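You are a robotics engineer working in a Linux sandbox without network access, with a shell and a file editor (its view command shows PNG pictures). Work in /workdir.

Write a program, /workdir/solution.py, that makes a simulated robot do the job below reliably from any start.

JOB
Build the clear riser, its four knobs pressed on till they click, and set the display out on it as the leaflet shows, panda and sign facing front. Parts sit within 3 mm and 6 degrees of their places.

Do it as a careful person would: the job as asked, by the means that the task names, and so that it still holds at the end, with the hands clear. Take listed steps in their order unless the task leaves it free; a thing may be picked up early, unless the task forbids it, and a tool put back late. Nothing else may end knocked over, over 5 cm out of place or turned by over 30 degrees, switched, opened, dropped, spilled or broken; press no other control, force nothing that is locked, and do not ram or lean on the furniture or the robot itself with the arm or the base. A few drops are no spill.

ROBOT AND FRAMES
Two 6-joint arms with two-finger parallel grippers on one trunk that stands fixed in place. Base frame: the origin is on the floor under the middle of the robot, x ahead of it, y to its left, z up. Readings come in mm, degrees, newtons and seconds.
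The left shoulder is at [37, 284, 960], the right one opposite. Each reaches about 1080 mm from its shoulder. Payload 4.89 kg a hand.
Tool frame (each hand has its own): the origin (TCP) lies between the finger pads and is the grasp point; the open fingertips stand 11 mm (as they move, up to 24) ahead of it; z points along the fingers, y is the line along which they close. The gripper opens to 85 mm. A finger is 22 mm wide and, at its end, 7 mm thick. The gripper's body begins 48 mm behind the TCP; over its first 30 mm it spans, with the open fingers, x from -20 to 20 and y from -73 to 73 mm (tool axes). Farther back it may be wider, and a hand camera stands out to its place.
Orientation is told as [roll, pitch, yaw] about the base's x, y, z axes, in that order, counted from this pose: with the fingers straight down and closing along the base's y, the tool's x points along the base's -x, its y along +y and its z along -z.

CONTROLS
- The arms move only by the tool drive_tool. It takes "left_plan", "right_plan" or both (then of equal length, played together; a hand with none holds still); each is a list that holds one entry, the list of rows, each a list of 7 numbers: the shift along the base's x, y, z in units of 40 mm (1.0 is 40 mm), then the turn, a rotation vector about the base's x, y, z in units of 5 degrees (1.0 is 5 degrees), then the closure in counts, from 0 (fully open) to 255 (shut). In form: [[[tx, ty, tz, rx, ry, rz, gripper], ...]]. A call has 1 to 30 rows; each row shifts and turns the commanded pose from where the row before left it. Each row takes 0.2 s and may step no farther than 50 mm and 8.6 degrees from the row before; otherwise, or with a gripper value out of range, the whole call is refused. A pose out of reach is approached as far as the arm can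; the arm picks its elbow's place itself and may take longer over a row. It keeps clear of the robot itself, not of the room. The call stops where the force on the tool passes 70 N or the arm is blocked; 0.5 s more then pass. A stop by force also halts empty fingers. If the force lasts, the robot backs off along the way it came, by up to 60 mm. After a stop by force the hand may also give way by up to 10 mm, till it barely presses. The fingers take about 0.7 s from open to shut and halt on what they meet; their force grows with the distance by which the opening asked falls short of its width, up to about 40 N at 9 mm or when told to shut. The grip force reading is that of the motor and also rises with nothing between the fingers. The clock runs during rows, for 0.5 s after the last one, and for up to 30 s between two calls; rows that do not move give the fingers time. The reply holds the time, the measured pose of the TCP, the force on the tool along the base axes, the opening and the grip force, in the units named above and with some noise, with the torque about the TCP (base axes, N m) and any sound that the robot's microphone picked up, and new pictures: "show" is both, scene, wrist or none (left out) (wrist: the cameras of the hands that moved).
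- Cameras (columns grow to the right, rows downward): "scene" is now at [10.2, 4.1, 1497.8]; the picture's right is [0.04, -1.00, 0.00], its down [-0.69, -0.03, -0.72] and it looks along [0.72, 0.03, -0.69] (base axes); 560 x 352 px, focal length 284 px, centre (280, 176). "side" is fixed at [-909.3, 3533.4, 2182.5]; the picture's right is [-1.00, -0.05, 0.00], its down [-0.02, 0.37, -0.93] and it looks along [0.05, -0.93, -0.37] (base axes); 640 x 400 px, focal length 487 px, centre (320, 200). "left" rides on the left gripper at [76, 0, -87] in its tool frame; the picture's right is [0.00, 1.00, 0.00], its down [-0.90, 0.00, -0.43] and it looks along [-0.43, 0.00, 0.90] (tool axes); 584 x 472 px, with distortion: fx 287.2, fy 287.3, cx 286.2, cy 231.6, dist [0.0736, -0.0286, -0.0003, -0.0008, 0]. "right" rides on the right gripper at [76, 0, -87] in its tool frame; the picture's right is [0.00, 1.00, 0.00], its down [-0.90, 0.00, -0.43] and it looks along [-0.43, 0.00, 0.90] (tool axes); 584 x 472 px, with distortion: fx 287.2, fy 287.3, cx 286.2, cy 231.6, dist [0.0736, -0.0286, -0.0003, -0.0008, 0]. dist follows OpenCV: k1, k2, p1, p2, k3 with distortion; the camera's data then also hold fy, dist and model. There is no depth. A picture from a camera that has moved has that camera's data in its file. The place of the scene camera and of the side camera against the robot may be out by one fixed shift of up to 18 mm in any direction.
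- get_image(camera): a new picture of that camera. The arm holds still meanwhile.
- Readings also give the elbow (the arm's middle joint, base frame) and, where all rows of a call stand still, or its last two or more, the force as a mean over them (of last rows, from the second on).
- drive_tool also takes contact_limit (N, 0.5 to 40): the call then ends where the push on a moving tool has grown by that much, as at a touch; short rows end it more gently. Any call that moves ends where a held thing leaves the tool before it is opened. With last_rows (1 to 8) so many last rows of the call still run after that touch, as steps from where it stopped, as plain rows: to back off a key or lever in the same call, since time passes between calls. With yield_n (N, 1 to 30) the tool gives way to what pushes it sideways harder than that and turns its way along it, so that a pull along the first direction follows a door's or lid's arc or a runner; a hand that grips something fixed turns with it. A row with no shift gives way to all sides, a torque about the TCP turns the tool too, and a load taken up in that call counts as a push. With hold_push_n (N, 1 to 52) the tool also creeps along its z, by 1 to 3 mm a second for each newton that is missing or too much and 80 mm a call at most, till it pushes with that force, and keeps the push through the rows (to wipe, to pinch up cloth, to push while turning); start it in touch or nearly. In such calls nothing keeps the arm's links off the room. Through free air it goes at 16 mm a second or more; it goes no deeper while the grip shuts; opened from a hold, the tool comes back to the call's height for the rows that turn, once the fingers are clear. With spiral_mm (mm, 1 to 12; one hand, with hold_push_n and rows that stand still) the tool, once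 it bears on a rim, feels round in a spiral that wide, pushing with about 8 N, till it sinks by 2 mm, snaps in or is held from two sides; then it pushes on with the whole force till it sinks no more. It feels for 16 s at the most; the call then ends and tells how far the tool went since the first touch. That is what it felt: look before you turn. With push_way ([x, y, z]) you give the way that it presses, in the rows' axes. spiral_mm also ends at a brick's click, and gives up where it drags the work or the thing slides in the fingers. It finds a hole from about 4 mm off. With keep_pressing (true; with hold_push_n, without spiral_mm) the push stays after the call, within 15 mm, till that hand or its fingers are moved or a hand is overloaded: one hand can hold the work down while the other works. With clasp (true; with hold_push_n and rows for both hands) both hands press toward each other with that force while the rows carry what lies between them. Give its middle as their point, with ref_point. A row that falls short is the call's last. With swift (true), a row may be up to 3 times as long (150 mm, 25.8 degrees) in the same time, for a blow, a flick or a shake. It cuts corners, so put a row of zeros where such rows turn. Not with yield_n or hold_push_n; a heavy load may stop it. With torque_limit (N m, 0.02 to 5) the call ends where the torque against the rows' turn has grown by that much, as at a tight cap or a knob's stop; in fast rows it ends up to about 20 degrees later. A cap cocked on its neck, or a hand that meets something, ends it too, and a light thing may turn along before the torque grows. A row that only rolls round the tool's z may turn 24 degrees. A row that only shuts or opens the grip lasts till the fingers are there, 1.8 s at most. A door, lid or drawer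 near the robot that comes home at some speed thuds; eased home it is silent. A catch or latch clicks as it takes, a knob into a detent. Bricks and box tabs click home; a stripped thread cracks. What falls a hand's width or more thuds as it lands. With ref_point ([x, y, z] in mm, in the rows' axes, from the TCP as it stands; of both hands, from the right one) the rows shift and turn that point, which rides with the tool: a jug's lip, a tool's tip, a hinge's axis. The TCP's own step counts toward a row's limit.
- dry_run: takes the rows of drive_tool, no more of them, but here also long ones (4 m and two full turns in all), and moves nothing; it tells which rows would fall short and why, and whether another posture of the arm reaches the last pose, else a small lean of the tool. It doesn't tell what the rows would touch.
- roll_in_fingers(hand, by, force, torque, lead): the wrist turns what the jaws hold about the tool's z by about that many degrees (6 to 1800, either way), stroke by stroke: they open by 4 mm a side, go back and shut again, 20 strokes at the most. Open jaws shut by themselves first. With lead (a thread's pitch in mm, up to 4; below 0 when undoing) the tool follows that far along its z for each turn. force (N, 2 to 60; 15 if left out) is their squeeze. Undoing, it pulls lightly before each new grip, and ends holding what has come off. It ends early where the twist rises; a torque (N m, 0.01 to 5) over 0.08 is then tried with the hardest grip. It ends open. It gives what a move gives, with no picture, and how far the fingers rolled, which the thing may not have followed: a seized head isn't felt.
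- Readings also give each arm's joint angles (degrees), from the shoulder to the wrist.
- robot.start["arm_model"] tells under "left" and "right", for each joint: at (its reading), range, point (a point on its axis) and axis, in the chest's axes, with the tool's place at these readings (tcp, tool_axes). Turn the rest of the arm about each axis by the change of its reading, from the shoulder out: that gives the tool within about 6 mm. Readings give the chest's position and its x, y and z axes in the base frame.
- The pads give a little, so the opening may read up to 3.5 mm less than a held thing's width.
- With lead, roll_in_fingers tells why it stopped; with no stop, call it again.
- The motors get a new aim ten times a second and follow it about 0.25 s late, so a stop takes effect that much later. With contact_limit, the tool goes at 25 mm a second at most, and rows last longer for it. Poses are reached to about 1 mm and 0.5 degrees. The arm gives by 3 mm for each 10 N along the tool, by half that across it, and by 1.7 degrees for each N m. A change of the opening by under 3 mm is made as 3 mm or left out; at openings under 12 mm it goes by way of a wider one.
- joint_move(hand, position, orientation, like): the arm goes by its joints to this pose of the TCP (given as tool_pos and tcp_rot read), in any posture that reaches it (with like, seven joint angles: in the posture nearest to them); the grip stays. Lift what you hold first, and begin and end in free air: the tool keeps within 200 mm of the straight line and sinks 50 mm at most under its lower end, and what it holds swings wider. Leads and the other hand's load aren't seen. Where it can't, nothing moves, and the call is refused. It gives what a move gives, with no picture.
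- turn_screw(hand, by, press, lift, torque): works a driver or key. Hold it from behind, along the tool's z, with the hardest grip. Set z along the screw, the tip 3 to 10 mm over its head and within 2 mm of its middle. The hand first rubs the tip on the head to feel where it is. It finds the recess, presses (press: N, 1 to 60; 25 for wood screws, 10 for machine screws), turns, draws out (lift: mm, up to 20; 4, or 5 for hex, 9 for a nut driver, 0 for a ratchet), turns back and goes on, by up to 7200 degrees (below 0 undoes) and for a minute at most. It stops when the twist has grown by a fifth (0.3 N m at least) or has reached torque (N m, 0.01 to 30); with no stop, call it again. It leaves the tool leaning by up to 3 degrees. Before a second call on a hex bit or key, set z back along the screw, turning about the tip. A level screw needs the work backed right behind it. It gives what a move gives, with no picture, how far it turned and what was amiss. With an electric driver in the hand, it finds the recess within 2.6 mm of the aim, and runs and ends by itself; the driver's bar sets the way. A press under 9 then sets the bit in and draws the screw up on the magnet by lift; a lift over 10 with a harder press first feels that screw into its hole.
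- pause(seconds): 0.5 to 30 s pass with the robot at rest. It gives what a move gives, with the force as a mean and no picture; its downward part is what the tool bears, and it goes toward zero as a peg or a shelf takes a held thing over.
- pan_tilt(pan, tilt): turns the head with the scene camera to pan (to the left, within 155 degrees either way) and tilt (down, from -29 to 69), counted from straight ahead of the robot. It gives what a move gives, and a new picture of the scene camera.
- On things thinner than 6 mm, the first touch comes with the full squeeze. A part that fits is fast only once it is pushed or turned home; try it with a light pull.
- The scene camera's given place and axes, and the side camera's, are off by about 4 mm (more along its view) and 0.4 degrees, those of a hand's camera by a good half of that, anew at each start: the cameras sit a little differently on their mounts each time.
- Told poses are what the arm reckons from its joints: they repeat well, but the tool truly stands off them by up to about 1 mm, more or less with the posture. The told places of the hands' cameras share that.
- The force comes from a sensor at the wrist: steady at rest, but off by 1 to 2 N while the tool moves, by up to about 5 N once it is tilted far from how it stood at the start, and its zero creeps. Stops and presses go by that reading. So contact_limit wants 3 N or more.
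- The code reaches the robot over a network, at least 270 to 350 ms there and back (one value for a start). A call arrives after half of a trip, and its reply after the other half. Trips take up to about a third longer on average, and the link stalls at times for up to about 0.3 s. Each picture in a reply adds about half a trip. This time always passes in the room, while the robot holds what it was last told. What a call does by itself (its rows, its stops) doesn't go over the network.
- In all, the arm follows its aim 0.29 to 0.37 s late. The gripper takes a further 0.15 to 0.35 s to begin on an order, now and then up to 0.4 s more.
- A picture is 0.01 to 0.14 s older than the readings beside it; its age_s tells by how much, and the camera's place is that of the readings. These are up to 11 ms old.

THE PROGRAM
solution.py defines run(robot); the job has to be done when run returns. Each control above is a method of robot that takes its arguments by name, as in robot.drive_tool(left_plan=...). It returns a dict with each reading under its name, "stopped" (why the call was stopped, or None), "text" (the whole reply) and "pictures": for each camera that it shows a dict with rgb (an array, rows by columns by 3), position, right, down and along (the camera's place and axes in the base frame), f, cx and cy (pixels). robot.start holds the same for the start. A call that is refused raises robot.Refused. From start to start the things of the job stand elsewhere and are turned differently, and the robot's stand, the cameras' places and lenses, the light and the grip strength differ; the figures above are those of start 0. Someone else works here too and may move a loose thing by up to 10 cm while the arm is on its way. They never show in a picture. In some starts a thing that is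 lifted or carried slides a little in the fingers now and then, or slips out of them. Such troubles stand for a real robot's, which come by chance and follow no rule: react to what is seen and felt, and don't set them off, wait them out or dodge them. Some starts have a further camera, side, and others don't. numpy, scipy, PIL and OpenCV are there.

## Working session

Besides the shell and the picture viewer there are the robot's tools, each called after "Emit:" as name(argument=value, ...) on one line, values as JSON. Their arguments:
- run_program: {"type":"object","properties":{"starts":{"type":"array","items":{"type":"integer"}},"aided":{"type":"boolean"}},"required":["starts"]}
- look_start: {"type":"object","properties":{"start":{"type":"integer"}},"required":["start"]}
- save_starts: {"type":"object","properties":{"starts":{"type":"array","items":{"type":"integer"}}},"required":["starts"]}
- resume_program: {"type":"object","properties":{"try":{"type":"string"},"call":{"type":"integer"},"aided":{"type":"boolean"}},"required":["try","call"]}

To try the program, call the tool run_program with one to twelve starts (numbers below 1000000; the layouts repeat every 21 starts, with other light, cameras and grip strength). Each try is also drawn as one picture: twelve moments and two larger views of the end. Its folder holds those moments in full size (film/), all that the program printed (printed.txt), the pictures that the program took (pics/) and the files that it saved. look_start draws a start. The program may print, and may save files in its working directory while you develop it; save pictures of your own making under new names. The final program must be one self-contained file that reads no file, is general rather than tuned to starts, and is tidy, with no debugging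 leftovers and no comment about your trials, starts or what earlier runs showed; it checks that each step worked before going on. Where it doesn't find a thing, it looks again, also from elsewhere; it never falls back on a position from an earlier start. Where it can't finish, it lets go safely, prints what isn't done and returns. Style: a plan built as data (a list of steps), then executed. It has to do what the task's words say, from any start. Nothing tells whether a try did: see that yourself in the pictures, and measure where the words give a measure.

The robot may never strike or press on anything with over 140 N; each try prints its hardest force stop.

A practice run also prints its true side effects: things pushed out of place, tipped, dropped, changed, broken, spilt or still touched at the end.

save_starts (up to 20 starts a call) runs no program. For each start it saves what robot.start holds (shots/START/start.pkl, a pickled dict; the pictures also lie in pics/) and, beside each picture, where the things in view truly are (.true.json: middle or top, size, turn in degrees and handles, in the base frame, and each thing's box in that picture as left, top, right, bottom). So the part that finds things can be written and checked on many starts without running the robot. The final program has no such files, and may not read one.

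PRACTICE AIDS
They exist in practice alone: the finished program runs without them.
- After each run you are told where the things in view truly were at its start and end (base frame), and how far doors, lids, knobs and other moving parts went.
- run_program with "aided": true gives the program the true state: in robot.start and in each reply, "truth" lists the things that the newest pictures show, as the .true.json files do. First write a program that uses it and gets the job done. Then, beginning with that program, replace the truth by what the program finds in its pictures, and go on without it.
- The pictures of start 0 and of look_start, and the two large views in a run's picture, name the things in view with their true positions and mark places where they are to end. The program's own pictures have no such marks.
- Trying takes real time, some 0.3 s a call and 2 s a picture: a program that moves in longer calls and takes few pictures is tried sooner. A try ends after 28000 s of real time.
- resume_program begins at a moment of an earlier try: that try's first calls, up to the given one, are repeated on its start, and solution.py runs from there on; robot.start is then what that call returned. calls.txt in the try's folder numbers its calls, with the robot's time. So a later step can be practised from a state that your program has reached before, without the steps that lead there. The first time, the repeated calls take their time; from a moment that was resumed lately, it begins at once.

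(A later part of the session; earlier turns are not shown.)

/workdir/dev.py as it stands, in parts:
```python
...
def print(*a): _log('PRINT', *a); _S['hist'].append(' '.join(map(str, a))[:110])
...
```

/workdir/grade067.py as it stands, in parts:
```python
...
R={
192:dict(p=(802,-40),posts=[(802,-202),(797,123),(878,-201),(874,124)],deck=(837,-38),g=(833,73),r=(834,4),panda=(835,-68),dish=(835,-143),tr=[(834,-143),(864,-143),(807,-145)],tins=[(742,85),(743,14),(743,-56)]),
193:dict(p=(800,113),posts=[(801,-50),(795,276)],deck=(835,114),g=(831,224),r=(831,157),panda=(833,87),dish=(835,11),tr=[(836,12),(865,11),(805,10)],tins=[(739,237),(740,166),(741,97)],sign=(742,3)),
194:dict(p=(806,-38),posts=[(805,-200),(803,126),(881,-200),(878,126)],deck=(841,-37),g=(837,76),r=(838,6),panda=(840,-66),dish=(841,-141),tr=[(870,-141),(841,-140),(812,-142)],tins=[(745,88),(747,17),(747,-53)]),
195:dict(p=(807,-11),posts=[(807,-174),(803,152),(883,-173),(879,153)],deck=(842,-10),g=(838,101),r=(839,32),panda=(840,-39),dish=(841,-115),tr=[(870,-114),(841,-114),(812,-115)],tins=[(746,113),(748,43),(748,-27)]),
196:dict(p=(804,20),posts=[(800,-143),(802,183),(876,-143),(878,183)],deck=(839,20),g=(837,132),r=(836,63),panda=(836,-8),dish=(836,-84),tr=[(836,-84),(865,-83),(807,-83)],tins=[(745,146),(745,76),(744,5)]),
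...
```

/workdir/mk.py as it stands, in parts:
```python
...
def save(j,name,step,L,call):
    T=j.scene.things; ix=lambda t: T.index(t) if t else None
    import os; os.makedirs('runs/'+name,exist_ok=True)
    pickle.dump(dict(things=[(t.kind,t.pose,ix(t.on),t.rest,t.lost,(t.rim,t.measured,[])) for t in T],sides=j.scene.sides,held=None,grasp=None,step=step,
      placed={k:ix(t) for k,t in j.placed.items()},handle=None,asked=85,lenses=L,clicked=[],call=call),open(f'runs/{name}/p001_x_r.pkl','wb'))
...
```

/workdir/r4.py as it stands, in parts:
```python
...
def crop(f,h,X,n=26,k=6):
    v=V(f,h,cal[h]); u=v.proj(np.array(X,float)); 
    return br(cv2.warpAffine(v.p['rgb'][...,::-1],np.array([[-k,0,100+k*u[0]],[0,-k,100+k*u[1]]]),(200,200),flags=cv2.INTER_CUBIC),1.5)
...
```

Emit:
run_program(starts=[216,217,218,219,220,221,222,223,224,225], aided=false)

```text
start 216: the program ran to its end; ended at 1041 s after 414 calls; force stops 0; side effects: none; picture: runs/071_start216/film.png
truly, at the start (base frame, mm): riser plinth middle [885.0, -33.0, 756.0], turned -87.0 degrees; riser post middle [930.0, 358.0, 801.0], turned -88.0 degrees; riser post middle [931.0, 310.0, 801.0], turned -88.0 degrees; riser post middle [933.0, 262.0, 801.0], turned -88.0 degrees; riser post middle [934.0, 214.0, 801.0], turned -88.0 degrees; clear riser deck middle [672.0, -51.0, 755.0], turned -89.0 degrees; small cocoa tub middle [841.0, -503.0, 784.0], turned 95.0 degrees; small cocoa tub middle [850.0, -407.0, 784.0], turned -45.0 degrees; panda ornament middle [813.0, -302.0, 780.0], turned -164.0 degrees; oblong sweet dish middle [958.0, -344.0, 750.0], turned -30.0 degrees; foil truffle middle [699.0, -500.0, 750.0], turned 53.0 degrees; foil truffle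 middle [731.0, -312.0, 750.0], turned -170.0 degrees; foil truffle middle [777.0, -383.0, 750.0], turned 49.0 degrees; roast sample tin middle [737.0, 443.0, 771.0], turned -21.0 degrees; roast sample tin middle [761.0, 272.0, 771.0], turned 4.0 degrees; roast sample tin middle [680.0, 369.0, 771.0], turned 160.0 degrees
truly, at the end (base frame, mm): riser plinth middle [803.0, -9.0, 756.0], turned -89.0 degrees; riser post middle [802.0, -172.0, 803.0], turned -120.0 degrees; riser post middle [799.0, 154.0, 803.0], turned -104.0 degrees; riser post middle [878.0, -171.0, 803.0], turned -133.0 degrees; riser post middle [875.0, 155.0, 803.0], turned -89.0 degrees; clear riser deck middle [838.0, -9.0, 860.0], turned -90.0 degrees; small cocoa tub middle [835.0, 103.0, 894.0], turned 90.0 degrees; small cocoa tub middle [836.0, 36.0, 894.0], turned -90.0 degrees; panda ornament middle [836.0, -37.0, 890.0], turned -89.0 degrees; oblong sweet dish middle [835.0, -112.0, 860.0], turned -90.0 degrees; foil truffle middle [836.0, -111.0, 864.0], turned -155.0 degrees; foil truffle middle [807.0, -111.0, 864.0], turned 44.0 degrees; roast sample tin middle [743.0, 115.0, 777.0], turned -35.0 degrees; roast sample tin middle [743.0, 46.0, 777.0], turned -10.0 degrees; roast sample tin middle [742.0, -25.0, 777.0], turned 130.0 degrees; cocoa sign middle [744.0, -120.0, 790.0], turned -90.0 degrees
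The riser is built and the display is set out.

start 217: the program ran to its end; ended at 1172 s after 458 calls; force stops 0; side effects: none; picture: runs/071_start217/film.png
truly, at the start (base frame, mm): riser plinth middle [865.0, -21.0, 756.0], turned -91.0 degrees; riser post middle [902.0, 451.0, 801.0], turned -87.0 degrees; riser post middle [904.0, 403.0, 801.0], turned -87.0 degrees; riser post middle [907.0, 355.0, 801.0], turned -87.0 degrees; riser post middle [909.0, 307.0, 801.0], turned -87.0 degrees; clear riser deck middle [678.0, 46.0, 755.0], turned -94.0 degrees; small cocoa tub middle [788.0, -397.0, 784.0], turned -48.0 degrees; small cocoa tub middle [656.0, -419.0, 784.0], turned -171.0 degrees; panda ornament middle [871.0, -351.0, 780.0], turned 104.0 degrees; oblong sweet dish middle [1058.0, -297.0, 750.0], turned 175.0 degrees; foil truffle middle [943.0, -277.0, 750.0], turned -143.0 degrees; foil truffle middle [1013.0, -386.0, 750.0], turned -180.0 degrees; foil truffle middle [912.0, -417.0, 750.0], turned -93.0 degrees; roast sample tin middle [694.0, 343.0, 771.0], turned 82.0 degrees; roast sample tin middle [696.0, 276.0, 771.0], turned -31.0 degrees; roast sample tin middle [807.0, 493.0, 771.0], turned -12.0 degrees
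truly, at the end (base frame, mm): riser plinth middle [804.0, 20.0, 756.0], turned -90.0 degrees; riser post middle [801.0, -142.0, 803.0], turned -135.0 degrees; riser post middle [802.0, 183.0, 803.0], turned -105.0 degrees; riser post middle [877.0, -143.0, 803.0], turned -150.0 degrees; riser post middle [877.0, 183.0, 803.0], turned -90.0 degrees; clear riser deck middle [838.0, 19.0, 860.0], turned -90.0 degrees; small cocoa tub middle [836.0, 131.0, 894.0], turned -90.0 degrees; small cocoa tub middle [837.0, 62.0, 894.0], turned -90.0 degrees; panda ornament middle [835.0, -9.0, 890.0], turned -91.0 degrees; oblong sweet dish middle [836.0, -84.0, 860.0], turned -90.0 degrees; foil truffle middle [836.0, -83.0, 864.0], turned -128.0 degrees; foil truffle middle [865.0, -83.0, 864.0], turned -165.0 degrees; foil truffle middle [807.0, -84.0, 864.0], turned -64.0 degrees; roast sample tin middle [745.0, 146.0, 777.0], turned 112.0 degrees; roast sample tin middle [744.0, 75.0, 777.0], turned -46.0 degrees; roast sample tin middle [745.0, 6.0, 777.0], turned -57.0 degrees
The riser is built and the display is set out.

start 218: the program ran to its end; ended at 1172 s after 457 calls; force stops 0; side effects: none; picture: runs/071_start218/film.png
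truly, at the start (base frame, mm): riser plinth middle [863.0, 41.0, 756.0], turned -91.0 degrees; riser post middle [970.0, 463.0, 801.0], turned -107.0 degrees; riser post middle [957.0, 417.0, 801.0], turned -107.0 degrees; riser post middle [943.0, 371.0, 801.0], turned -107.0 degrees; riser post middle [929.0, 325.0, 801.0], turned -107.0 degrees; clear riser deck middle [679.0, 57.0, 755.0], turned -89.0 degrees; small cocoa tub middle [898.0, -401.0, 784.0], turned 128.0 degrees; small cocoa tub middle [796.0, -337.0, 784.0], turned 56.0 degrees; panda ornament middle [684.0, -174.0, 780.0], turned 160.0 degrees; oblong sweet dish middle [903.0, -241.0, 750.0], turned -82.0 degrees; foil truffle middle [802.0, -417.0, 750.0], turned -132.0 degrees; foil truffle middle [651.0, -275.0, 750.0], turned -36.0 degrees; roast sample tin middle [773.0, 341.0, 771.0], turned -169.0 degrees; roast sample tin middle [858.0, 456.0, 771.0], turned -63.0 degrees; roast sample tin middle [697.0, 459.0, 771.0], turned 175.0 degrees; cocoa sign middle [690.0, -366.0, 776.0], turned -90.0 degrees
truly, at the end (base frame, mm): riser plinth middle [806.0, 48.0, 756.0], turned -90.0 degrees; riser post middle [803.0, -115.0, 803.0], turned -150.0 degrees; riser post middle [804.0, 210.0, 803.0], turned -119.0 degrees; riser post middle [879.0, -115.0, 803.0], turned -150.0 degrees; riser post middle [880.0, 210.0, 803.0], turned -119.0 degrees; clear riser deck middle [840.0, 48.0, 860.0], turned -90.0 degrees; small cocoa tub middle [839.0, 159.0, 894.0], turned 90.0 degrees; small cocoa tub middle [836.0, 90.0, 894.0], turned 90.0 degrees; panda ornament middle [838.0, 18.0, 890.0], turned -90.0 degrees; oblong sweet dish middle [837.0, -56.0, 860.0], turned -90.0 degrees;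 roast sample tin middle [746.0, 173.0, 777.0], turned 176.0 degrees; roast sample tin middle [747.0, 102.0, 777.0], turned -94.0 degrees; roast sample tin middle [747.0, 32.0, 777.0], turned 129.0 degrees; cocoa sign middle [746.0, -62.0, 790.0], turned -90.0 degrees; riser knob middle [879.0, 210.0, 859.0], turned -67.0 degrees; riser knob middle [879.0, -115.0, 859.0], turned -126.0 degrees
set knob 1 on its post: the fingers did not close on the knob as they should; trying again
The riser is built and the display is set out.

start 219: the program ran to its end; ended at 1281 s after 488 calls; force stops 0; side effects: none; picture: runs/071_start219/film.png
truly, at the start (base frame, mm): riser plinth middle [868.0, 160.0, 756.0], turned -88.0 degrees; riser post middle [930.0, 543.0, 801.0], turned -90.0 degrees; riser post middle [930.0, 495.0, 801.0], turned -90.0 degrees; riser post middle [930.0, 447.0, 801.0], turned -90.0 degrees; riser post middle [930.0, 399.0, 801.0], turned -90.0 degrees; clear riser deck middle [679.0, 146.0, 755.0], turned -93.0 degrees; small cocoa tub middle [777.0, -241.0, 784.0], turned -162.0 degrees; small cocoa tub middle [1050.0, -4.0, 784.0], turned -148.0 degrees; panda ornament middle [710.0, -342.0, 780.0], turned 80.0 degrees; oblong sweet dish middle [833.0, -131.0, 750.0], turned -102.0 degrees; foil truffle middle [929.0, -337.0, 750.0], turned -25.0 degrees; foil truffle middle [714.0, -112.0, 750.0], turned -139.0 degrees; foil truffle middle [882.0, -364.0, 750.0], turned -139.0 degrees; roast sample tin middle [1003.0, 465.0, 771.0], turned -16.0 degrees; roast sample tin middle [1004.0, 602.0, 771.0], turned -48.0 degrees; roast sample tin middle [688.0, 537.0, 771.0], turned -92.0 degrees
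truly, at the end (base frame, mm): riser plinth middle [806.0, 124.0, 756.0], turned -89.0 degrees; riser post middle [806.0, -40.0, 803.0], turned -134.0 degrees; riser post middle [800.0, 286.0, 803.0], turned -104.0 degrees; riser post middle [882.0, -38.0, 803.0], turned -160.0 degrees; riser post middle [876.0, 288.0, 803.0], turned -104.0 degrees; clear riser deck middle [840.0, 124.0, 860.0], turned -89.0 degrees; small cocoa tub middle [835.0, 236.0, 894.0], turned -89.0 degrees; small cocoa tub middle [836.0, 168.0, 894.0], turned -88.0 degrees; panda ornament middle [838.0, 95.0, 890.0], turned -88.0 degrees; oblong sweet dish middle [839.0, 20.0, 860.0], turned -89.0 degrees; foil truffle middle [839.0, 20.0, 864.0], turned -136.0 degrees; foil truffle middle [869.0, 19.0, 864.0], turned -117.0 degrees; roast sample tin middle [743.0, 247.0, 777.0], turned -30.0 degrees; roast sample tin middle [746.0, 176.0, 777.0], turned -92.0 degrees; roast sample tin middle [747.0, 108.0, 777.0], turned -136.0 degrees; cocoa sign middle [748.0, 13.0, 790.0], turned -89.0 degrees
set the panda on its mark: the fingers did not close on the panda as they should; trying again
lay truffle 3 in the dish: the truffle slipped out of the fingers; trying again
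The riser is built and the display is set out.

start 220: the program ran to its end; ended at 1240 s after 468 calls; force stops 0; side effects: none; picture: runs/071_start220/film.png
truly, at the start (base frame, mm): riser plinth middle [879.0, -82.0, 756.0], turned -88.0 degrees; riser post middle [926.0, 342.0, 801.0], turned -90.0 degrees; riser post middle [926.0, 294.0, 801.0], turned -90.0 degrees; riser post middle [926.0, 246.0, 801.0], turned -90.0 degrees; riser post middle [926.0, 198.0, 801.0], turned -90.0 degrees; clear riser deck middle [679.0, -59.0, 755.0], turned -94.0 degrees; small cocoa tub middle [659.0, -306.0, 784.0], turned 81.0 degrees; small cocoa tub middle [929.0, -352.0, 784.0], turned 166.0 degrees; panda ornament middle [995.0, -522.0, 780.0], turned 15.0 degrees; oblong sweet dish middle [770.0, -337.0, 750.0], turned -99.0 degrees; foil truffle middle [924.0, -545.0, 750.0], turned -28.0 degrees; foil truffle middle [1087.0, -240.0, 750.0], turned -71.0 degrees; foil truffle middle [686.0, -568.0, 750.0], turned -59.0 degrees; roast sample tin middle [733.0, 294.0, 771.0], turned -134.0 degrees; roast sample tin middle [848.0, 405.0, 771.0], turned -91.0 degrees; roast sample tin middle [1002.0, 276.0, 771.0], turned -15.0 degrees
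truly, at the end (base frame, mm): riser plinth middle [806.0, -40.0, 756.0], turned -90.0 degrees; riser post middle [803.0, -203.0, 803.0], turned -120.0 degrees; riser post middle [804.0, 124.0, 803.0], turned -105.0 degrees; riser post middle [879.0, -203.0, 803.0], turned -165.0 degrees; riser post middle [880.0, 123.0, 803.0], turned -90.0 degrees; clear riser deck middle [841.0, -40.0, 860.0], turned -90.0 degrees; small cocoa tub middle [839.0, 72.0, 894.0], turned 90.0 degrees; small cocoa tub middle [839.0, 2.0, 894.0], turned -90.0 degrees; panda ornament middle [838.0, -68.0, 890.0], turned -90.0 degrees; oblong sweet dish middle [838.0, -143.0, 860.0], turned -90.0 degrees; foil truffle middle [809.0, -145.0, 864.0], turned -16.0 degrees; foil truffle middle [838.0, -143.0, 864.0], turned 5.0 degrees; foil truffle middle [868.0, -143.0, 864.0], turned -15.0 degrees; roast sample tin middle [748.0, 86.0, 777.0], turned -149.0 degrees; roast sample tin middle [748.0, 15.0, 777.0], turned -121.0 degrees; roast sample tin middle [746.0, -55.0, 777.0], turned -61.0 degrees
The riser is built and the display is set out.

start 221: the program ran to its end; ended at 1210 s after 466 calls; force stops 0; side effects: none; picture: runs/071_start221/film.png
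truly, at the start (base frame, mm): riser plinth middle [902.0, 46.0, 756.0], turned -84.0 degrees; riser post middle [973.0, 454.0, 801.0], turned -107.0 degrees; riser post middle [959.0, 408.0, 801.0], turned -107.0 degrees; riser post middle [945.0, 362.0, 801.0], turned -107.0 degrees; riser post middle [931.0, 317.0, 801.0], turned -107.0 degrees; clear riser deck middle [683.0, 16.0, 755.0], turned -91.0 degrees; small cocoa tub middle [1014.0, -379.0, 784.0], turned 84.0 degrees; small cocoa tub middle [858.0, -400.0, 784.0], turned 72.0 degrees; panda ornament middle [641.0, -237.0, 780.0], turned 44.0 degrees; oblong sweet dish middle [828.0, -221.0, 750.0], turned 86.0 degrees; foil truffle middle [654.0, -432.0, 750.0], turned 106.0 degrees; foil truffle middle [1060.0, -166.0, 750.0], turned 11.0 degrees; foil truffle middle [907.0, -325.0, 750.0], turned 112.0 degrees; roast sample tin middle [652.0, 303.0, 771.0], turned -32.0 degrees; roast sample tin middle [776.0, 437.0, 771.0], turned -52.0 degrees; roast sample tin middle [779.0, 338.0, 771.0], turned 149.0 degrees
truly, at the end (base frame, mm): riser plinth middle [800.0, 11.0, 756.0], turned -89.0 degrees; riser post middle [800.0, -152.0, 803.0], turned -148.0 degrees; riser post middle [795.0, 174.0, 803.0], turned -118.0 degrees; riser post middle [876.0, -150.0, 803.0], turned -178.0 degrees; riser post middle [870.0, 175.0, 803.0], turned -118.0 degrees; clear riser deck middle [834.0, 12.0, 860.0], turned -89.0 degrees; small cocoa tub middle [830.0, 124.0, 894.0], turned 91.0 degrees; small cocoa tub middle [830.0, 55.0, 894.0], turned 91.0 degrees; panda ornament middle [833.0, -17.0, 890.0], turned -89.0 degrees; oblong sweet dish middle [834.0, -92.0, 860.0], turned 91.0 degrees; foil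 truffle middle [833.0, -90.0, 864.0], turned 86.0 degrees; foil truffle middle [805.0, -92.0, 864.0], turned 125.0 degrees; roast sample tin middle [739.0, 135.0, 777.0], turned -46.0 degrees; roast sample tin middle [739.0, 64.0, 777.0], turned -82.0 degrees; roast sample tin middle [740.0, -6.0, 777.0], turned 120.0 degrees; cocoa sign middle [742.0, -100.0, 790.0], turned -89.0 degrees
The riser is built and the display is set out.

start 222: the program ran to its end; ended at 1288 s after 495 calls; force stops 0; side effects: none; picture: runs/071_start222/film.png
truly, at the start (base frame, mm): riser plinth middle [899.0, 6.0, 756.0], turned -84.0 degrees; riser post middle [978.0, 448.0, 801.0], turned -117.0 degrees; riser post middle [956.0, 406.0, 801.0], turned -117.0 degrees; riser post middle [934.0, 363.0, 801.0], turned -117.0 degrees; riser post middle [912.0, 320.0, 801.0], turned -117.0 degrees; clear riser deck middle [684.0, 4.0, 755.0], turned -86.0 degrees; small cocoa tub middle [924.0, -241.0, 784.0], turned -80.0 degrees; small cocoa tub middle [745.0, -460.0, 784.0], turned 82.0 degrees; panda ornament middle [660.0, -250.0, 780.0], turned -177.0 degrees; oblong sweet dish middle [840.0, -370.0, 750.0], turned -171.0 degrees; foil truffle middle [1047.0, -221.0, 750.0], turned 85.0 degrees; foil truffle middle [622.0, -331.0, 750.0], turned 33.0 degrees; foil truffle middle [961.0, -365.0, 750.0], turned 94.0 degrees; roast sample tin middle [689.0, 517.0, 771.0], turned -92.0 degrees; roast sample tin middle [636.0, 395.0, 771.0], turned -30.0 degrees; roast sample tin middle [731.0, 243.0, 771.0], turned -105.0 degrees
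truly, at the end (base frame, mm): riser plinth middle [806.0, 12.0, 756.0], turned -89.0 degrees; riser post middle [805.0, -151.0, 803.0], turned -167.0 degrees; riser post middle [801.0, 174.0, 803.0], turned -134.0 degrees; riser post middle [881.0, -150.0, 803.0], turned -150.0 degrees; riser post middle [877.0, 176.0, 803.0], turned -135.0 degrees; clear riser deck middle [840.0, 12.0, 860.0], turned -89.0 degrees; small cocoa tub middle [837.0, 124.0, 894.0], turned -89.0 degrees; small cocoa tub middle [838.0, 55.0, 894.0], turned 91.0 degrees; panda ornament middle [838.0, -16.0, 890.0], turned -89.0 degrees; oblong sweet dish middle [838.0, -91.0, 860.0], turned -89.0 degrees; foil truffle middle [868.0, -90.0, 864.0], turned 107.0 degrees; roast sample tin middle [744.0, 136.0, 777.0], turned -106.0 degrees; roast sample tin middle [746.0, 65.0, 777.0], turned -60.0 degrees; roast sample tin middle [746.0, -5.0, 777.0], turned -118.0 degrees; cocoa sign middle [747.0, -99.0, 790.0], turned -89.0 degrees; riser knob middle [877.0, 176.0, 859.0], turned -136.0 degrees
stand post 4 in the plinth: the post slipped out of the fingers; trying again
set the panda on its mark: the panda slipped out of the fingers; trying again
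The riser is built and the display is set out.

start 223: the program ran to its end; ended at 1462 s after 543 calls; force stops 0; side effects: none; picture: runs/071_start223/film.png
truly, at the start (base frame, mm): riser plinth middle [1009.0, -107.0, 756.0], turned -170.0 degrees; riser post middle [941.0, 372.0, 801.0], turned -102.0 degrees; riser post middle [931.0, 325.0, 801.0], turned -102.0 degrees; riser post middle [921.0, 278.0, 801.0], turned -102.0 degrees; riser post middle [911.0, 231.0, 801.0], turned -102.0 degrees; clear riser deck middle [690.0, 36.0, 755.0], turned -90.0 degrees; small cocoa tub middle [650.0, -210.0, 784.0], turned 112.0 degrees; small cocoa tub middle [755.0, -474.0, 784.0], turned -90.0 degrees; panda ornament middle [737.0, -272.0, 780.0], turned -63.0 degrees; oblong sweet dish middle [835.0, -364.0, 750.0], turned 82.0 degrees; foil truffle middle [951.0, -471.0, 750.0], turned -77.0 degrees; foil truffle middle [601.0, -108.0, 750.0], turned -79.0 degrees; foil truffle middle [749.0, -392.0, 750.0], turned 156.0 degrees; roast sample tin middle [653.0, 381.0, 771.0], turned -5.0 degrees; roast sample tin middle [791.0, 489.0, 771.0], turned 13.0 degrees; roast sample tin middle [805.0, 201.0, 771.0], turned 44.0 degrees
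truly, at the end (base frame, mm): riser plinth middle [805.0, 8.0, 756.0], turned -90.0 degrees; riser post middle [801.0, -155.0, 803.0], turned -135.0 degrees; riser post middle [803.0, 171.0, 803.0], turned -120.0 degrees; riser post middle [877.0, -155.0, 803.0], turned -152.0 degrees; riser post middle [879.0, 171.0, 803.0], turned -106.0 degrees; clear riser deck middle [839.0, 8.0, 860.0], turned -90.0 degrees; small cocoa tub middle [838.0, 121.0, 894.0], turned 90.0 degrees; small cocoa tub middle [837.0, 51.0, 894.0], turned -91.0 degrees; panda ornament middle [836.0, -21.0, 890.0], turned -90.0 degrees; oblong sweet dish middle [837.0, -95.0, 860.0], turned 89.0 degrees; foil truffle middle [867.0, -96.0, 864.0], turned -45.0 degrees; foil truffle middle [838.0, -95.0, 864.0], turned -64.0 degrees; foil truffle middle [808.0, -95.0, 864.0], turned -159.0 degrees; roast sample tin middle [745.0, 133.0, 777.0], turned -21.0 degrees; roast sample tin middle [745.0, 63.0, 777.0], turned -18.0 degrees; roast sample tin middle [745.0, -8.0, 777.0], turned -2.0 degrees
draw the plinth within reach: the plinth is not where it was; trying again
set the orange tin in its socket: the orange tin slipped out of the fingers; trying again
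The riser is built and the display is set out.

start 224: the program ran to its end; ended at 1446 s after 527 calls; force stops 0; side effects: none; picture: runs/071_start224/film.png
truly, at the start (base frame, mm): riser plinth middle [864.0, 37.0, 756.0], turned -89.0 degrees; riser post middle [942.0, 489.0, 801.0], turned -87.0 degrees; riser post middle [944.0, 441.0, 801.0], turned -87.0 degrees; riser post middle [947.0, 393.0, 801.0], turned -87.0 degrees; riser post middle [950.0, 346.0, 801.0], turned -87.0 degrees; clear riser deck middle [682.0, 41.0, 755.0], turned -94.0 degrees; small cocoa tub middle [1092.0, -207.0, 784.0], turned 73.0 degrees; small cocoa tub middle [883.0, -325.0, 784.0], turned 129.0 degrees; panda ornament middle [963.0, -440.0, 780.0], turned -172.0 degrees; oblong sweet dish middle [718.0, -218.0, 750.0], turned -84.0 degrees; foil truffle middle [907.0, -198.0, 750.0], turned 55.0 degrees; foil truffle middle [758.0, -366.0, 750.0], turned 70.0 degrees; foil truffle middle [1039.0, -336.0, 750.0], turned 180.0 degrees; roast sample tin middle [783.0, 536.0, 771.0], turned 44.0 degrees; roast sample tin middle [746.0, 451.0, 771.0], turned 39.0 degrees; roast sample tin middle [752.0, 365.0, 771.0], turned -37.0 degrees
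truly, at the end (base frame, mm): riser plinth middle [803.0, 49.0, 756.0], turned -90.0 degrees; riser post middle [801.0, -114.0, 803.0], turned -119.0 degrees; riser post middle [800.0, 212.0, 803.0], turned -105.0 degrees; riser post middle [877.0, -113.0, 803.0], turned -165.0 degrees; riser post middle [876.0, 213.0, 803.0], turned -90.0 degrees; clear riser deck middle [837.0, 50.0, 860.0], turned -90.0 degrees; small cocoa tub middle [834.0, 161.0, 894.0], turned 90.0 degrees; small cocoa tub middle [834.0, 92.0, 894.0], turned 91.0 degrees; panda ornament middle [835.0, 21.0, 890.0], turned -91.0 degrees; oblong sweet dish middle [835.0, -52.0, 860.0], turned -90.0 degrees; foil truffle middle [834.0, -51.0, 864.0], turned 85.0 degrees; foil truffle middle [806.0, -52.0, 864.0], turned 105.0 degrees; foil truffle middle [864.0, -51.0, 864.0], turned 180.0 degrees; roast sample tin middle [744.0, 174.0, 777.0], turned 12.0 degrees; roast sample tin middle [744.0, 103.0, 777.0], turned 9.0 degrees; roast sample tin middle [743.0, 34.0, 777.0], turned -66.0 degrees
set the yellow tin in its socket: the yellow tin is not where it was; trying again
set the yellow tin in its socket: the yellow tin slipped out of the fingers; trying again
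set knob 3 on its post: the knob slipped out of the fingers; trying again
The riser is built and the display is set out.

start 225: the program ran to its end; ended at 1258 s after 489 calls; force stops 0; side effects: none; picture: runs/071_start225/film.png
truly, at the start (base frame, mm): riser plinth middle [875.0, 36.0, 756.0], turned -90.0 degrees; riser post middle [942.0, 480.0, 801.0], turned -76.0 degrees; riser post middle [954.0, 433.0, 801.0], turned -76.0 degrees; riser post middle [966.0, 387.0, 801.0], turned -76.0 degrees; riser post middle [977.0, 340.0, 801.0], turned -76.0 degrees; clear riser deck middle [687.0, 76.0, 755.0], turned -85.0 degrees; small cocoa tub middle [1053.0, -121.0, 784.0], turned -71.0 degrees; small cocoa tub middle [1010.0, -218.0, 784.0], turned -65.0 degrees; panda ornament middle [832.0, -387.0, 780.0], turned 15.0 degrees; oblong sweet dish middle [699.0, -214.0, 750.0], turned 146.0 degrees; foil truffle middle [911.0, -384.0, 750.0], turned 100.0 degrees; foil truffle middle [916.0, -305.0, 750.0], turned -106.0 degrees; foil truffle middle [710.0, -455.0, 750.0], turned -163.0 degrees; roast sample tin middle [985.0, 269.0, 771.0], turned 3.0 degrees; roast sample tin middle [721.0, 374.0, 771.0], turned -129.0 degrees; roast sample tin middle [732.0, 489.0, 771.0], turned 178.0 degrees
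truly, at the end (base frame, mm): riser plinth middle [801.0, 57.0, 756.0], turned -90.0 degrees; riser post middle [799.0, -106.0, 803.0], turned -119.0 degrees; riser post middle [799.0, 220.0, 803.0], turned -91.0 degrees; riser post middle [874.0, -105.0, 803.0], turned -135.0 degrees; riser post middle [875.0, 220.0, 803.0], turned -75.0 degrees; clear riser deck middle [836.0, 57.0, 860.0], turned -90.0 degrees; small cocoa tub middle [833.0, 168.0, 894.0], turned -89.0 degrees; small cocoa tub middle [832.0, 100.0, 894.0], turned -90.0 degrees; panda ornament middle [833.0, 29.0, 890.0], turned -89.0 degrees; oblong sweet dish middle [832.0, -47.0, 860.0], turned 89.0 degrees; foil truffle middle [832.0, -46.0, 864.0], turned -77.0 degrees; roast sample tin middle [742.0, 182.0, 777.0], turned 3.0 degrees; roast sample tin middle [742.0, 111.0, 777.0], turned -143.0 degrees; roast sample tin middle [742.0, 41.0, 777.0], turned 133.0 degrees; cocoa sign middle [742.0, -52.0, 790.0], turned -90.0 degrees; riser knob middle [875.0, 220.0, 859.0], turned -179.0 degrees
set knob 3 on its post: the knob slipped out of the fingers; trying again
The riser is built and the display is set out.
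```

```bash
cd /workdir && cmp solution.py solution_071.py && echo same && ls runs | grep 071 && python3 -c "
from PIL import Image
im=Image.open('runs/071_start216/film.png'); print(im.size)
W,H=520,400
M=Image.new('RGB',(W*4,H*3))
for i,s in enumerate(range(216,226)):
    im=Image.open(f'runs/071_start{s}/film.png').convert('RGB').crop((190,700,450,900)).resize((W,H),Image.LANCZOS)
    M.paste(im,((i%4)*W,(i//4)*H))
M.save('end_071.png')
"; ls runs/071_start216; ls *.py | head -80
```

```text
same
071_start216
071_start217
071_start218
071_start219
071_start220
071_start221
071_start222
071_start223
071_start224
071_start225
(1280, 1000)
calls.txt
film
film.png
pics
printed.txt
solution.py
ba.py
ba2.py
base.py
cl.py
cp.py
dev.py
drop.py
droppost.py
dump.py
e1.py
e2.py
ed.py
ex.py
f2.py
f3.py
f4.py
fall.py
fit.py
fr.py
grade054.py
grade064.py
grade067.py
kin.py
lg.py
lp.py
m1.py
m2.py
m3.py
meas.py
mk.py
mk2.py
mk3.py
mock.py
mont.py
mp.py
off.py
ortho.py
p1.py
p2.py
p3.py
peek.py
r1.py
r2.py
r3.py
r4.py
rs.py
sh.py
shp.py
solution.py
solution_045.py
solution_052.py
solution_054.py
solution_064.py
solution_067.py
solution_068.py
solution_071.py
t1.py
t10.py
t11.py
t12.py
t13.py
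t14.py
t15.py
t16.py
t17.py
t18.py
t19.py
t2.py
t20.py
t21.py
t22.py
t23.py
t24.py
t25.py
t26.py
t27.py
t28.py
t29.py
t3.py
t30.py
```

View /workdir/end_071.png

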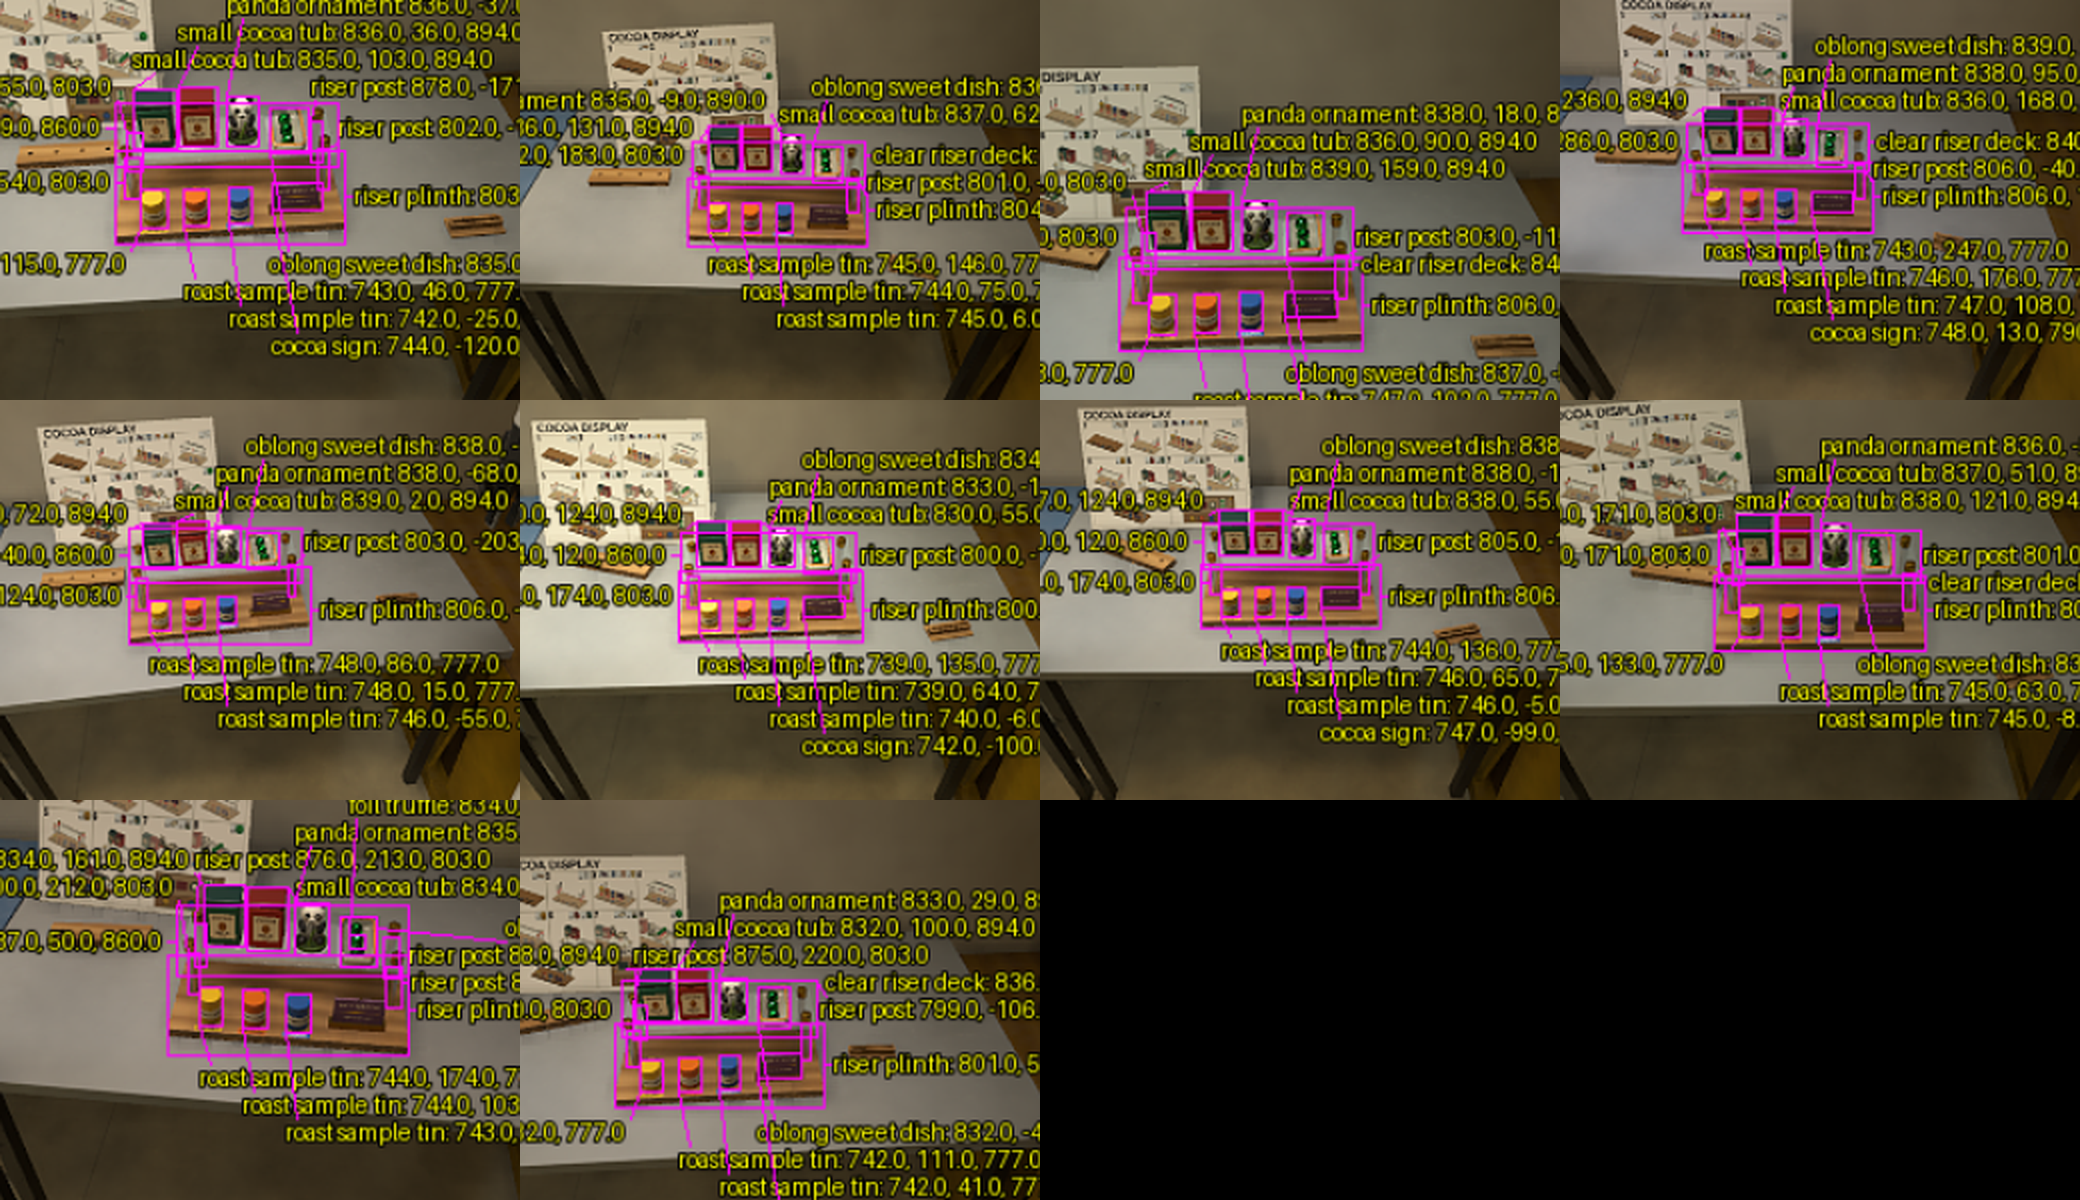

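```bash
cd /workdir && cat grade067.py | tail -40; cat > grade071.py <<'E'
import numpy as np
D={216:(-90,(838,-9),(835,103),(836,36),(836,-37),(835,-112),[(836,-111),(807,-111)]),
217:(-90,(838,19),(836,131),(837,62),(835,-9),(836,-84),[(836,-83),(865,-83),(807,-84)]),
218:(-90,(840,48),(839,159),(836,90),(838,18),(837,-56),[]),
219:(-89,(840,124),(835,236),(836,168),(838,95),(839,20),[(839,20),(869,19)]),
220:(-90,(841,-40),(839,72),(839,2),(838,-68),(838,-143),[(809,-145),(838,-143),(868,-143)]),
221:(-89,(834,12),(830,124),(830,55),(833,-17),(834,-92),[(833,-90),(805,-92)]),
222:(-89.3,(840,12),(837,124),(838,55),(838,-16),(838,-91),[(868,-90)]),
223:(-90.35,(839,8),(838,121),(837,51),(836,-21),(837,-95),[(867,-96),(838,-95),(808,-95)]),
224:(-90,(837,50),(834,161),(834,92),(835,21),(835,-52),[(834,-51),(806,-52),(864,-51)]),
225:(-90,(836,57),(833,168),(832,100),(833,29),(832,-47),[(832,-46)])}
for s,(a,d,g,r,p,di,tr) in D.items():
    t=np.radians(a+90);R=np.array([[np.cos(t),-np.sin(t)],[np.sin(t),np.cos(t)]])
    e=[np.linalg.norm(np.array(q)-(np.array(d)+R@np.array([-3.1,y]))) for q,y in zip((g,r,p,di),(112,43,-28.1,-103.2))]
    et=[min(np.linalg.norm(np.array(q)-(np.array(di)+R@np.array([k*29,0]))) for k in(-1,0,1)) for q in tr]
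    print(s,np.round(e,1),np.round(et,1))
E
python3 grade071.py; for s in $(seq 216 225); do echo "== $s"; cat runs/071_start$s/printed.txt; grep -ci click runs/071_start$s/calls.txt; done; grep -n -i "click" solution.py; head -5 runs/071_start216/calls.txt
```

```text
import numpy as np
R={
192:dict(p=(802,-40),posts=[(802,-202),(797,123),(878,-201),(874,124)],deck=(837,-38),g=(833,73),r=(834,4),panda=(835,-68),dish=(835,-143),tr=[(834,-143),(864,-143),(807,-145)],tins=[(742,85),(743,14),(743,-56)]),
193:dict(p=(800,113),posts=[(801,-50),(795,276)],deck=(835,114),g=(831,224),r=(831,157),panda=(833,87),dish=(835,11),tr=[(836,12),(865,11),(805,10)],tins=[(739,237),(740,166),(741,97)],sign=(742,3)),
194:dict(p=(806,-38),posts=[(805,-200),(803,126),(881,-200),(878,126)],deck=(841,-37),g=(837,76),r=(838,6),panda=(840,-66),dish=(841,-141),tr=[(870,-141),(841,-140),(812,-142)],tins=[(745,88),(747,17),(747,-53)]),
195:dict(p=(807,-11),posts=[(807,-174),(803,152),(883,-173),(879,153)],deck=(842,-10),g=(838,101),r=(839,32),panda=(840,-39),dish=(841,-115),tr=[(870,-114),(841,-114),(812,-115)],tins=[(746,113),(748,43),(748,-27)]),
196:dict(p=(804,20),posts=[(800,-143),(802,183),(876,-143),(878,183)],deck=(839,20),g=(837,132),r=(836,63),panda=(836,-8),dish=(836,-84),tr=[(836,-84),(865,-83),(807,-83)],tins=[(745,146),(745,76),(744,5)]),
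197:dict(p=(799,50),posts=[(796,-114),(796,213),(873,-113),(872,213)],deck=(834,50),g=(832,162),r=(830,92),panda=(831,21),dish=(831,-54),tr=[],tins=[(740,175),(739,104),(739,34)],sign=(739,-61)),
198:dict(p=(809,123),posts=[(810,-39),(804,286),(886,-38),(880,288)],deck=(845,124),g=(840,235),r=(842,166),panda=(843,95),dish=(845,20),tr=[(846,21),(816,21)],tins=[(747,247),(750,178),(750,107)],sign=(751,12)),
199:dict(p=(802,-42),posts=[(799,-204),(801,121),(875,-205),(876,121)],deck=(837,-42),g=(835,70),r=(834,0),panda=(834,-70),dish=(835,-145),tr=[(805,-145),(835,-146),(865,-144)],tins=[(744,83),(743,13),(743,-57)]),
200:dict(p=(802,14),posts=[(802,-149),(795,177),(878,-147),(871,179)],deck=(836,15),g=(832,127),r=(834,57),panda=(835,-13),dish=(836,-88),tr=[(836,-88),(807,-87)],tins=[(739,139),(741,68),(743,-2)],sign=(744,-97)),
201:dict(p=(803,11),posts=[(802,-151),(799,174),(878,-151),(875,175)],deck=(838,11),g=(834,124),r=(834,54),panda=(836,-16),dish=(837,-92),tr=[(836,-92),(867,-92)],tins=[(742,136),(743,65),(743,-4)],sign=(745,-100)),
202:dict(p=(802,-21),posts=[(795,-183),(805,142),(871,-186),(881,140)],deck=(837,-21),g=(839,91),r=(836,22),panda=(834,-50),dish=(832,-124),tr=[(861,-124)],tins=[(747,107),(745,36),(742,-33)],sign=(739,-128)),
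203:dict(p=(806,52),posts=[(804,-111),(802,215),(880,-110),(878,216)],deck=(840,51),g=(837,164),r=(840,95),panda=(838,23),dish=(840,-52),tr=[],tins=[(746,177),(746,107),(747,36)],sign=(746,-59)),
}
for s,d in R.items():
    P=np.array(d['posts'],float); ey=(P[1::2]-P[::2]).sum(0); ey/=np.linalg.norm(ey); ex=np.array([ey[1],-ey[0]])
    o=np.array(d['deck'],float); p=np.array(d['p'],float); n=np.linalg.norm
    out=[]
    for k,(a,b) in dict(g=(-3.1,112),r=(-3.1,43),panda=(-3.1,-28.1),dish=(-3.1,-103.2)).items():
        out.append(f"{k} {n(d[k]-(o+a*ex+b*ey)):.1f}")
    out.append('tins '+' '.join('%.1f'%n(t-(p-60*ex+b*ey)) for t,b in zip(d['tins'],(125,55,-15))))
    if 'sign' in d: out.append('sign %.1f'%n(d['sign']-(p-60*ex-110*ey)))
    for t in d['tr']:
        out.append(f"tr {min(n(np.array(t)-(np.array(d['dish'])+a*ex)) for a in (0,29,-29)):.1f}")
    print(s,*out,sep='  ')
216 [0.1 2.3 1.1 0.2] [1.4 1.4]
217 [1.1 2.1 0.1 1.1] [1. 1. 0.]
218 [2.3 1.3 2.2 0.8] []
219 [0.1 1.1 1.  0.8] [0.  1.8]
220 [1.1 1.5 0.1 0.2] [2. 0. 1.]
221 [1.1 0.2 1.8 1.5] [2.2 0.5]
222 [1.5 1.6 0.8 0.3] [1.2]
223 [1.7 0.8 1.  1.7] [1.3 1.  0.2]
224 [1.  1.  1.4 1.6] [1.4 0.  1. ]
225 [1.  0.9 0.1 1.2] [1.]
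== 216
The riser is built and the display is set out.
0
== 217
The riser is built and the display is set out.
0
== 218
set knob 1 on its post: the fingers did not close on the knob as they should; trying again
The riser is built and the display is set out.
0
== 219
set the panda on its mark: the fingers did not close on the panda as they should; trying again
lay truffle 3 in the dish: the truffle slipped out of the fingers; trying again
The riser is built and the display is set out.
0
== 220
The riser is built and the display is set out.
0
== 221
The riser is built and the display is set out.
0
== 222
stand post 4 in the plinth: the post slipped out of the fingers; trying again
set the panda on its mark: the panda slipped out of the fingers; trying again
The riser is built and the display is set out.
0
== 223
draw the plinth within reach: the plinth is not where it was; trying again
set the orange tin in its socket: the orange tin slipped out of the fingers; trying again
The riser is built and the display is set out.
0
== 224
set the yellow tin in its socket: the yellow tin is not where it was; trying again
set the yellow tin in its socket: the yellow tin slipped out of the fingers; trying again
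set knob 3 on its post: the knob slipped out of the fingers; trying again
The riser is built and the display is set out.
0
== 225
set knob 3 on its post: the knob slipped out of the fingers; trying again
The riser is built and the display is set out.
0
1273:        self.lens, self.asked, self.clicked, self.knocks = Lens(), OPEN, False, 0
1282:        self.clicked |= "snap" in reply["text"] or "click" in reply["text"]
1633:        self.placed, self.clicked = {}, set()
1918:        hand.clicked = False
1923:        if hand.clicked:
1924:            self.clicked.add(thing)
2089:        hand.asked, hand.clicked = 0, False
2184:        if knob in self.clicked:
2189:            if hand.clicked:
2192:        if not hand.clicked and reached < 46:
2193:            raise Setback("the knob has not clicked")
2290:    *[Step(f"press knob {n} till it clicks", Job.press_knob, step.details)
1 2.6 s drive_tool
2 5.8 s drive_tool
3 6.1 s get_image
4 9.0 s drive_tool
5 9.4 s get_image
```

```bash
cd /workdir && grep -n -E "open\(|pickle|imwrite|\.save\(|truth|np\.load|import " solution.py; python3 -m pyflakes solution.py 2>&1 | head; tail -70 solution.py
```

```text
8:from contextlib import suppress
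9:from dataclasses import dataclass, field
10:from functools import cache, cached_property
11:from itertools import compress, islice, product
13:import cv2
14:import numpy as np
15:from scipy.ndimage import map_coordinates
16:from scipy.optimize import least_squares
17:from scipy.sparse.csgraph import dijkstra
18:from scipy.spatial import ConvexHull
19:from scipy.spatial.transform import Rotation
python3.13: No module named pyflakes
                with suppress(Setback, Failure):
                    self.deliver(hand)
        with suppress(Setback, Failure):
            self.finish()


@dataclass(frozen=True)
class Step:
    title: str
    action: object
    details: tuple = ()


def put(title, kind, base, at, height, rim=0):
    return Step(title, Job.put, (kind, base, (*at, height), rim))


POST_FOOT = 7
LOOSE_KNOB = POST_FOOT + SHOULDER + DECK_TOP + 1.4
POSTS = [put(f"stand post {n} in the plinth", "post", "plinth", at, POST_FOOT, rim=13)
         for n, at in enumerate(POST_HOLES, 1)]
FRONT_ROW = [
    put("stand the sign in its slot", "sign", "plinth", SLOT, PLINTH_TOP, rim=12),
    *[put(f"set the {colour} tin in its socket", f"{colour} tin", "plinth", at, 6, rim=14)
      for colour, at in SOCKETS.items()],
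]
DECK = put("lay the deck on the posts", "deck", "plinth", (0, 35.5), POST_FOOT + SHOULDER, rim=15)
KNOBS = [put(f"set knob {n} on its post", "knob", "plinth", at, LOOSE_KNOB, rim=8.5)
         for n, at in enumerate(POST_HOLES, 1)]
DISPLAY = [
    *[put(f"set the {kind} on its mark", kind, "deck", MARKS[kind], DECK_TOP)
      for kind in ("green tub", "red tub", "dish", "panda")],
    *[put(f"lay truffle {n} in the dish", "truffle", "dish", (0, y), DISH_FLOOR)
      for n, y in enumerate((0, 29, -29), 1)],
]
PLAN = [
    Step("find the parts", Job.survey),
    Step("count the posts and the sign", Job.list_parts),
    Step("calibrate the right camera", Job.calibrate, (-1,)),
    Step("calibrate the left camera", Job.calibrate, (1,)),
    Step("place the parts more exactly", Job.review),
    Step("slide the deck to the table's edge", Job.park_deck),
    Step("draw the plinth within reach", Job.draw_plinth),
    Step("bring forward what the riser would shut off", Job.look_ahead,
         (POSTS + FRONT_ROW + [DECK] + KNOBS + DISPLAY,)),
    Step("measure the plinth", Job.measure),
    *POSTS,
    *FRONT_ROW,
    Step("check that the posts stand straight", Job.check_posts, (POSTS,)),
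    DECK,
    *KNOBS,
    *[Step(f"press knob {n} till it clicks", Job.press_knob, step.details)
      for n, step in enumerate(KNOBS, 1)],
    Step("measure the riser", Job.measure_riser),
    *DISPLAY,
    Step("look the display over", Job.look_over, (FRONT_ROW + DISPLAY,)),
    Step("move the hands clear", Job.finish),
]


def run(robot):
    job = Job(robot)
    for index, step in enumerate(PLAN):
        try:
            job.attempt(step)
        except Failure as failure:
            job.give_up()
            print(f"Stopped: {failure}. Not done:", "; ".join(step.title for step in PLAN[index:]))
            return
    print("The riser is built and the display is set out.")
```

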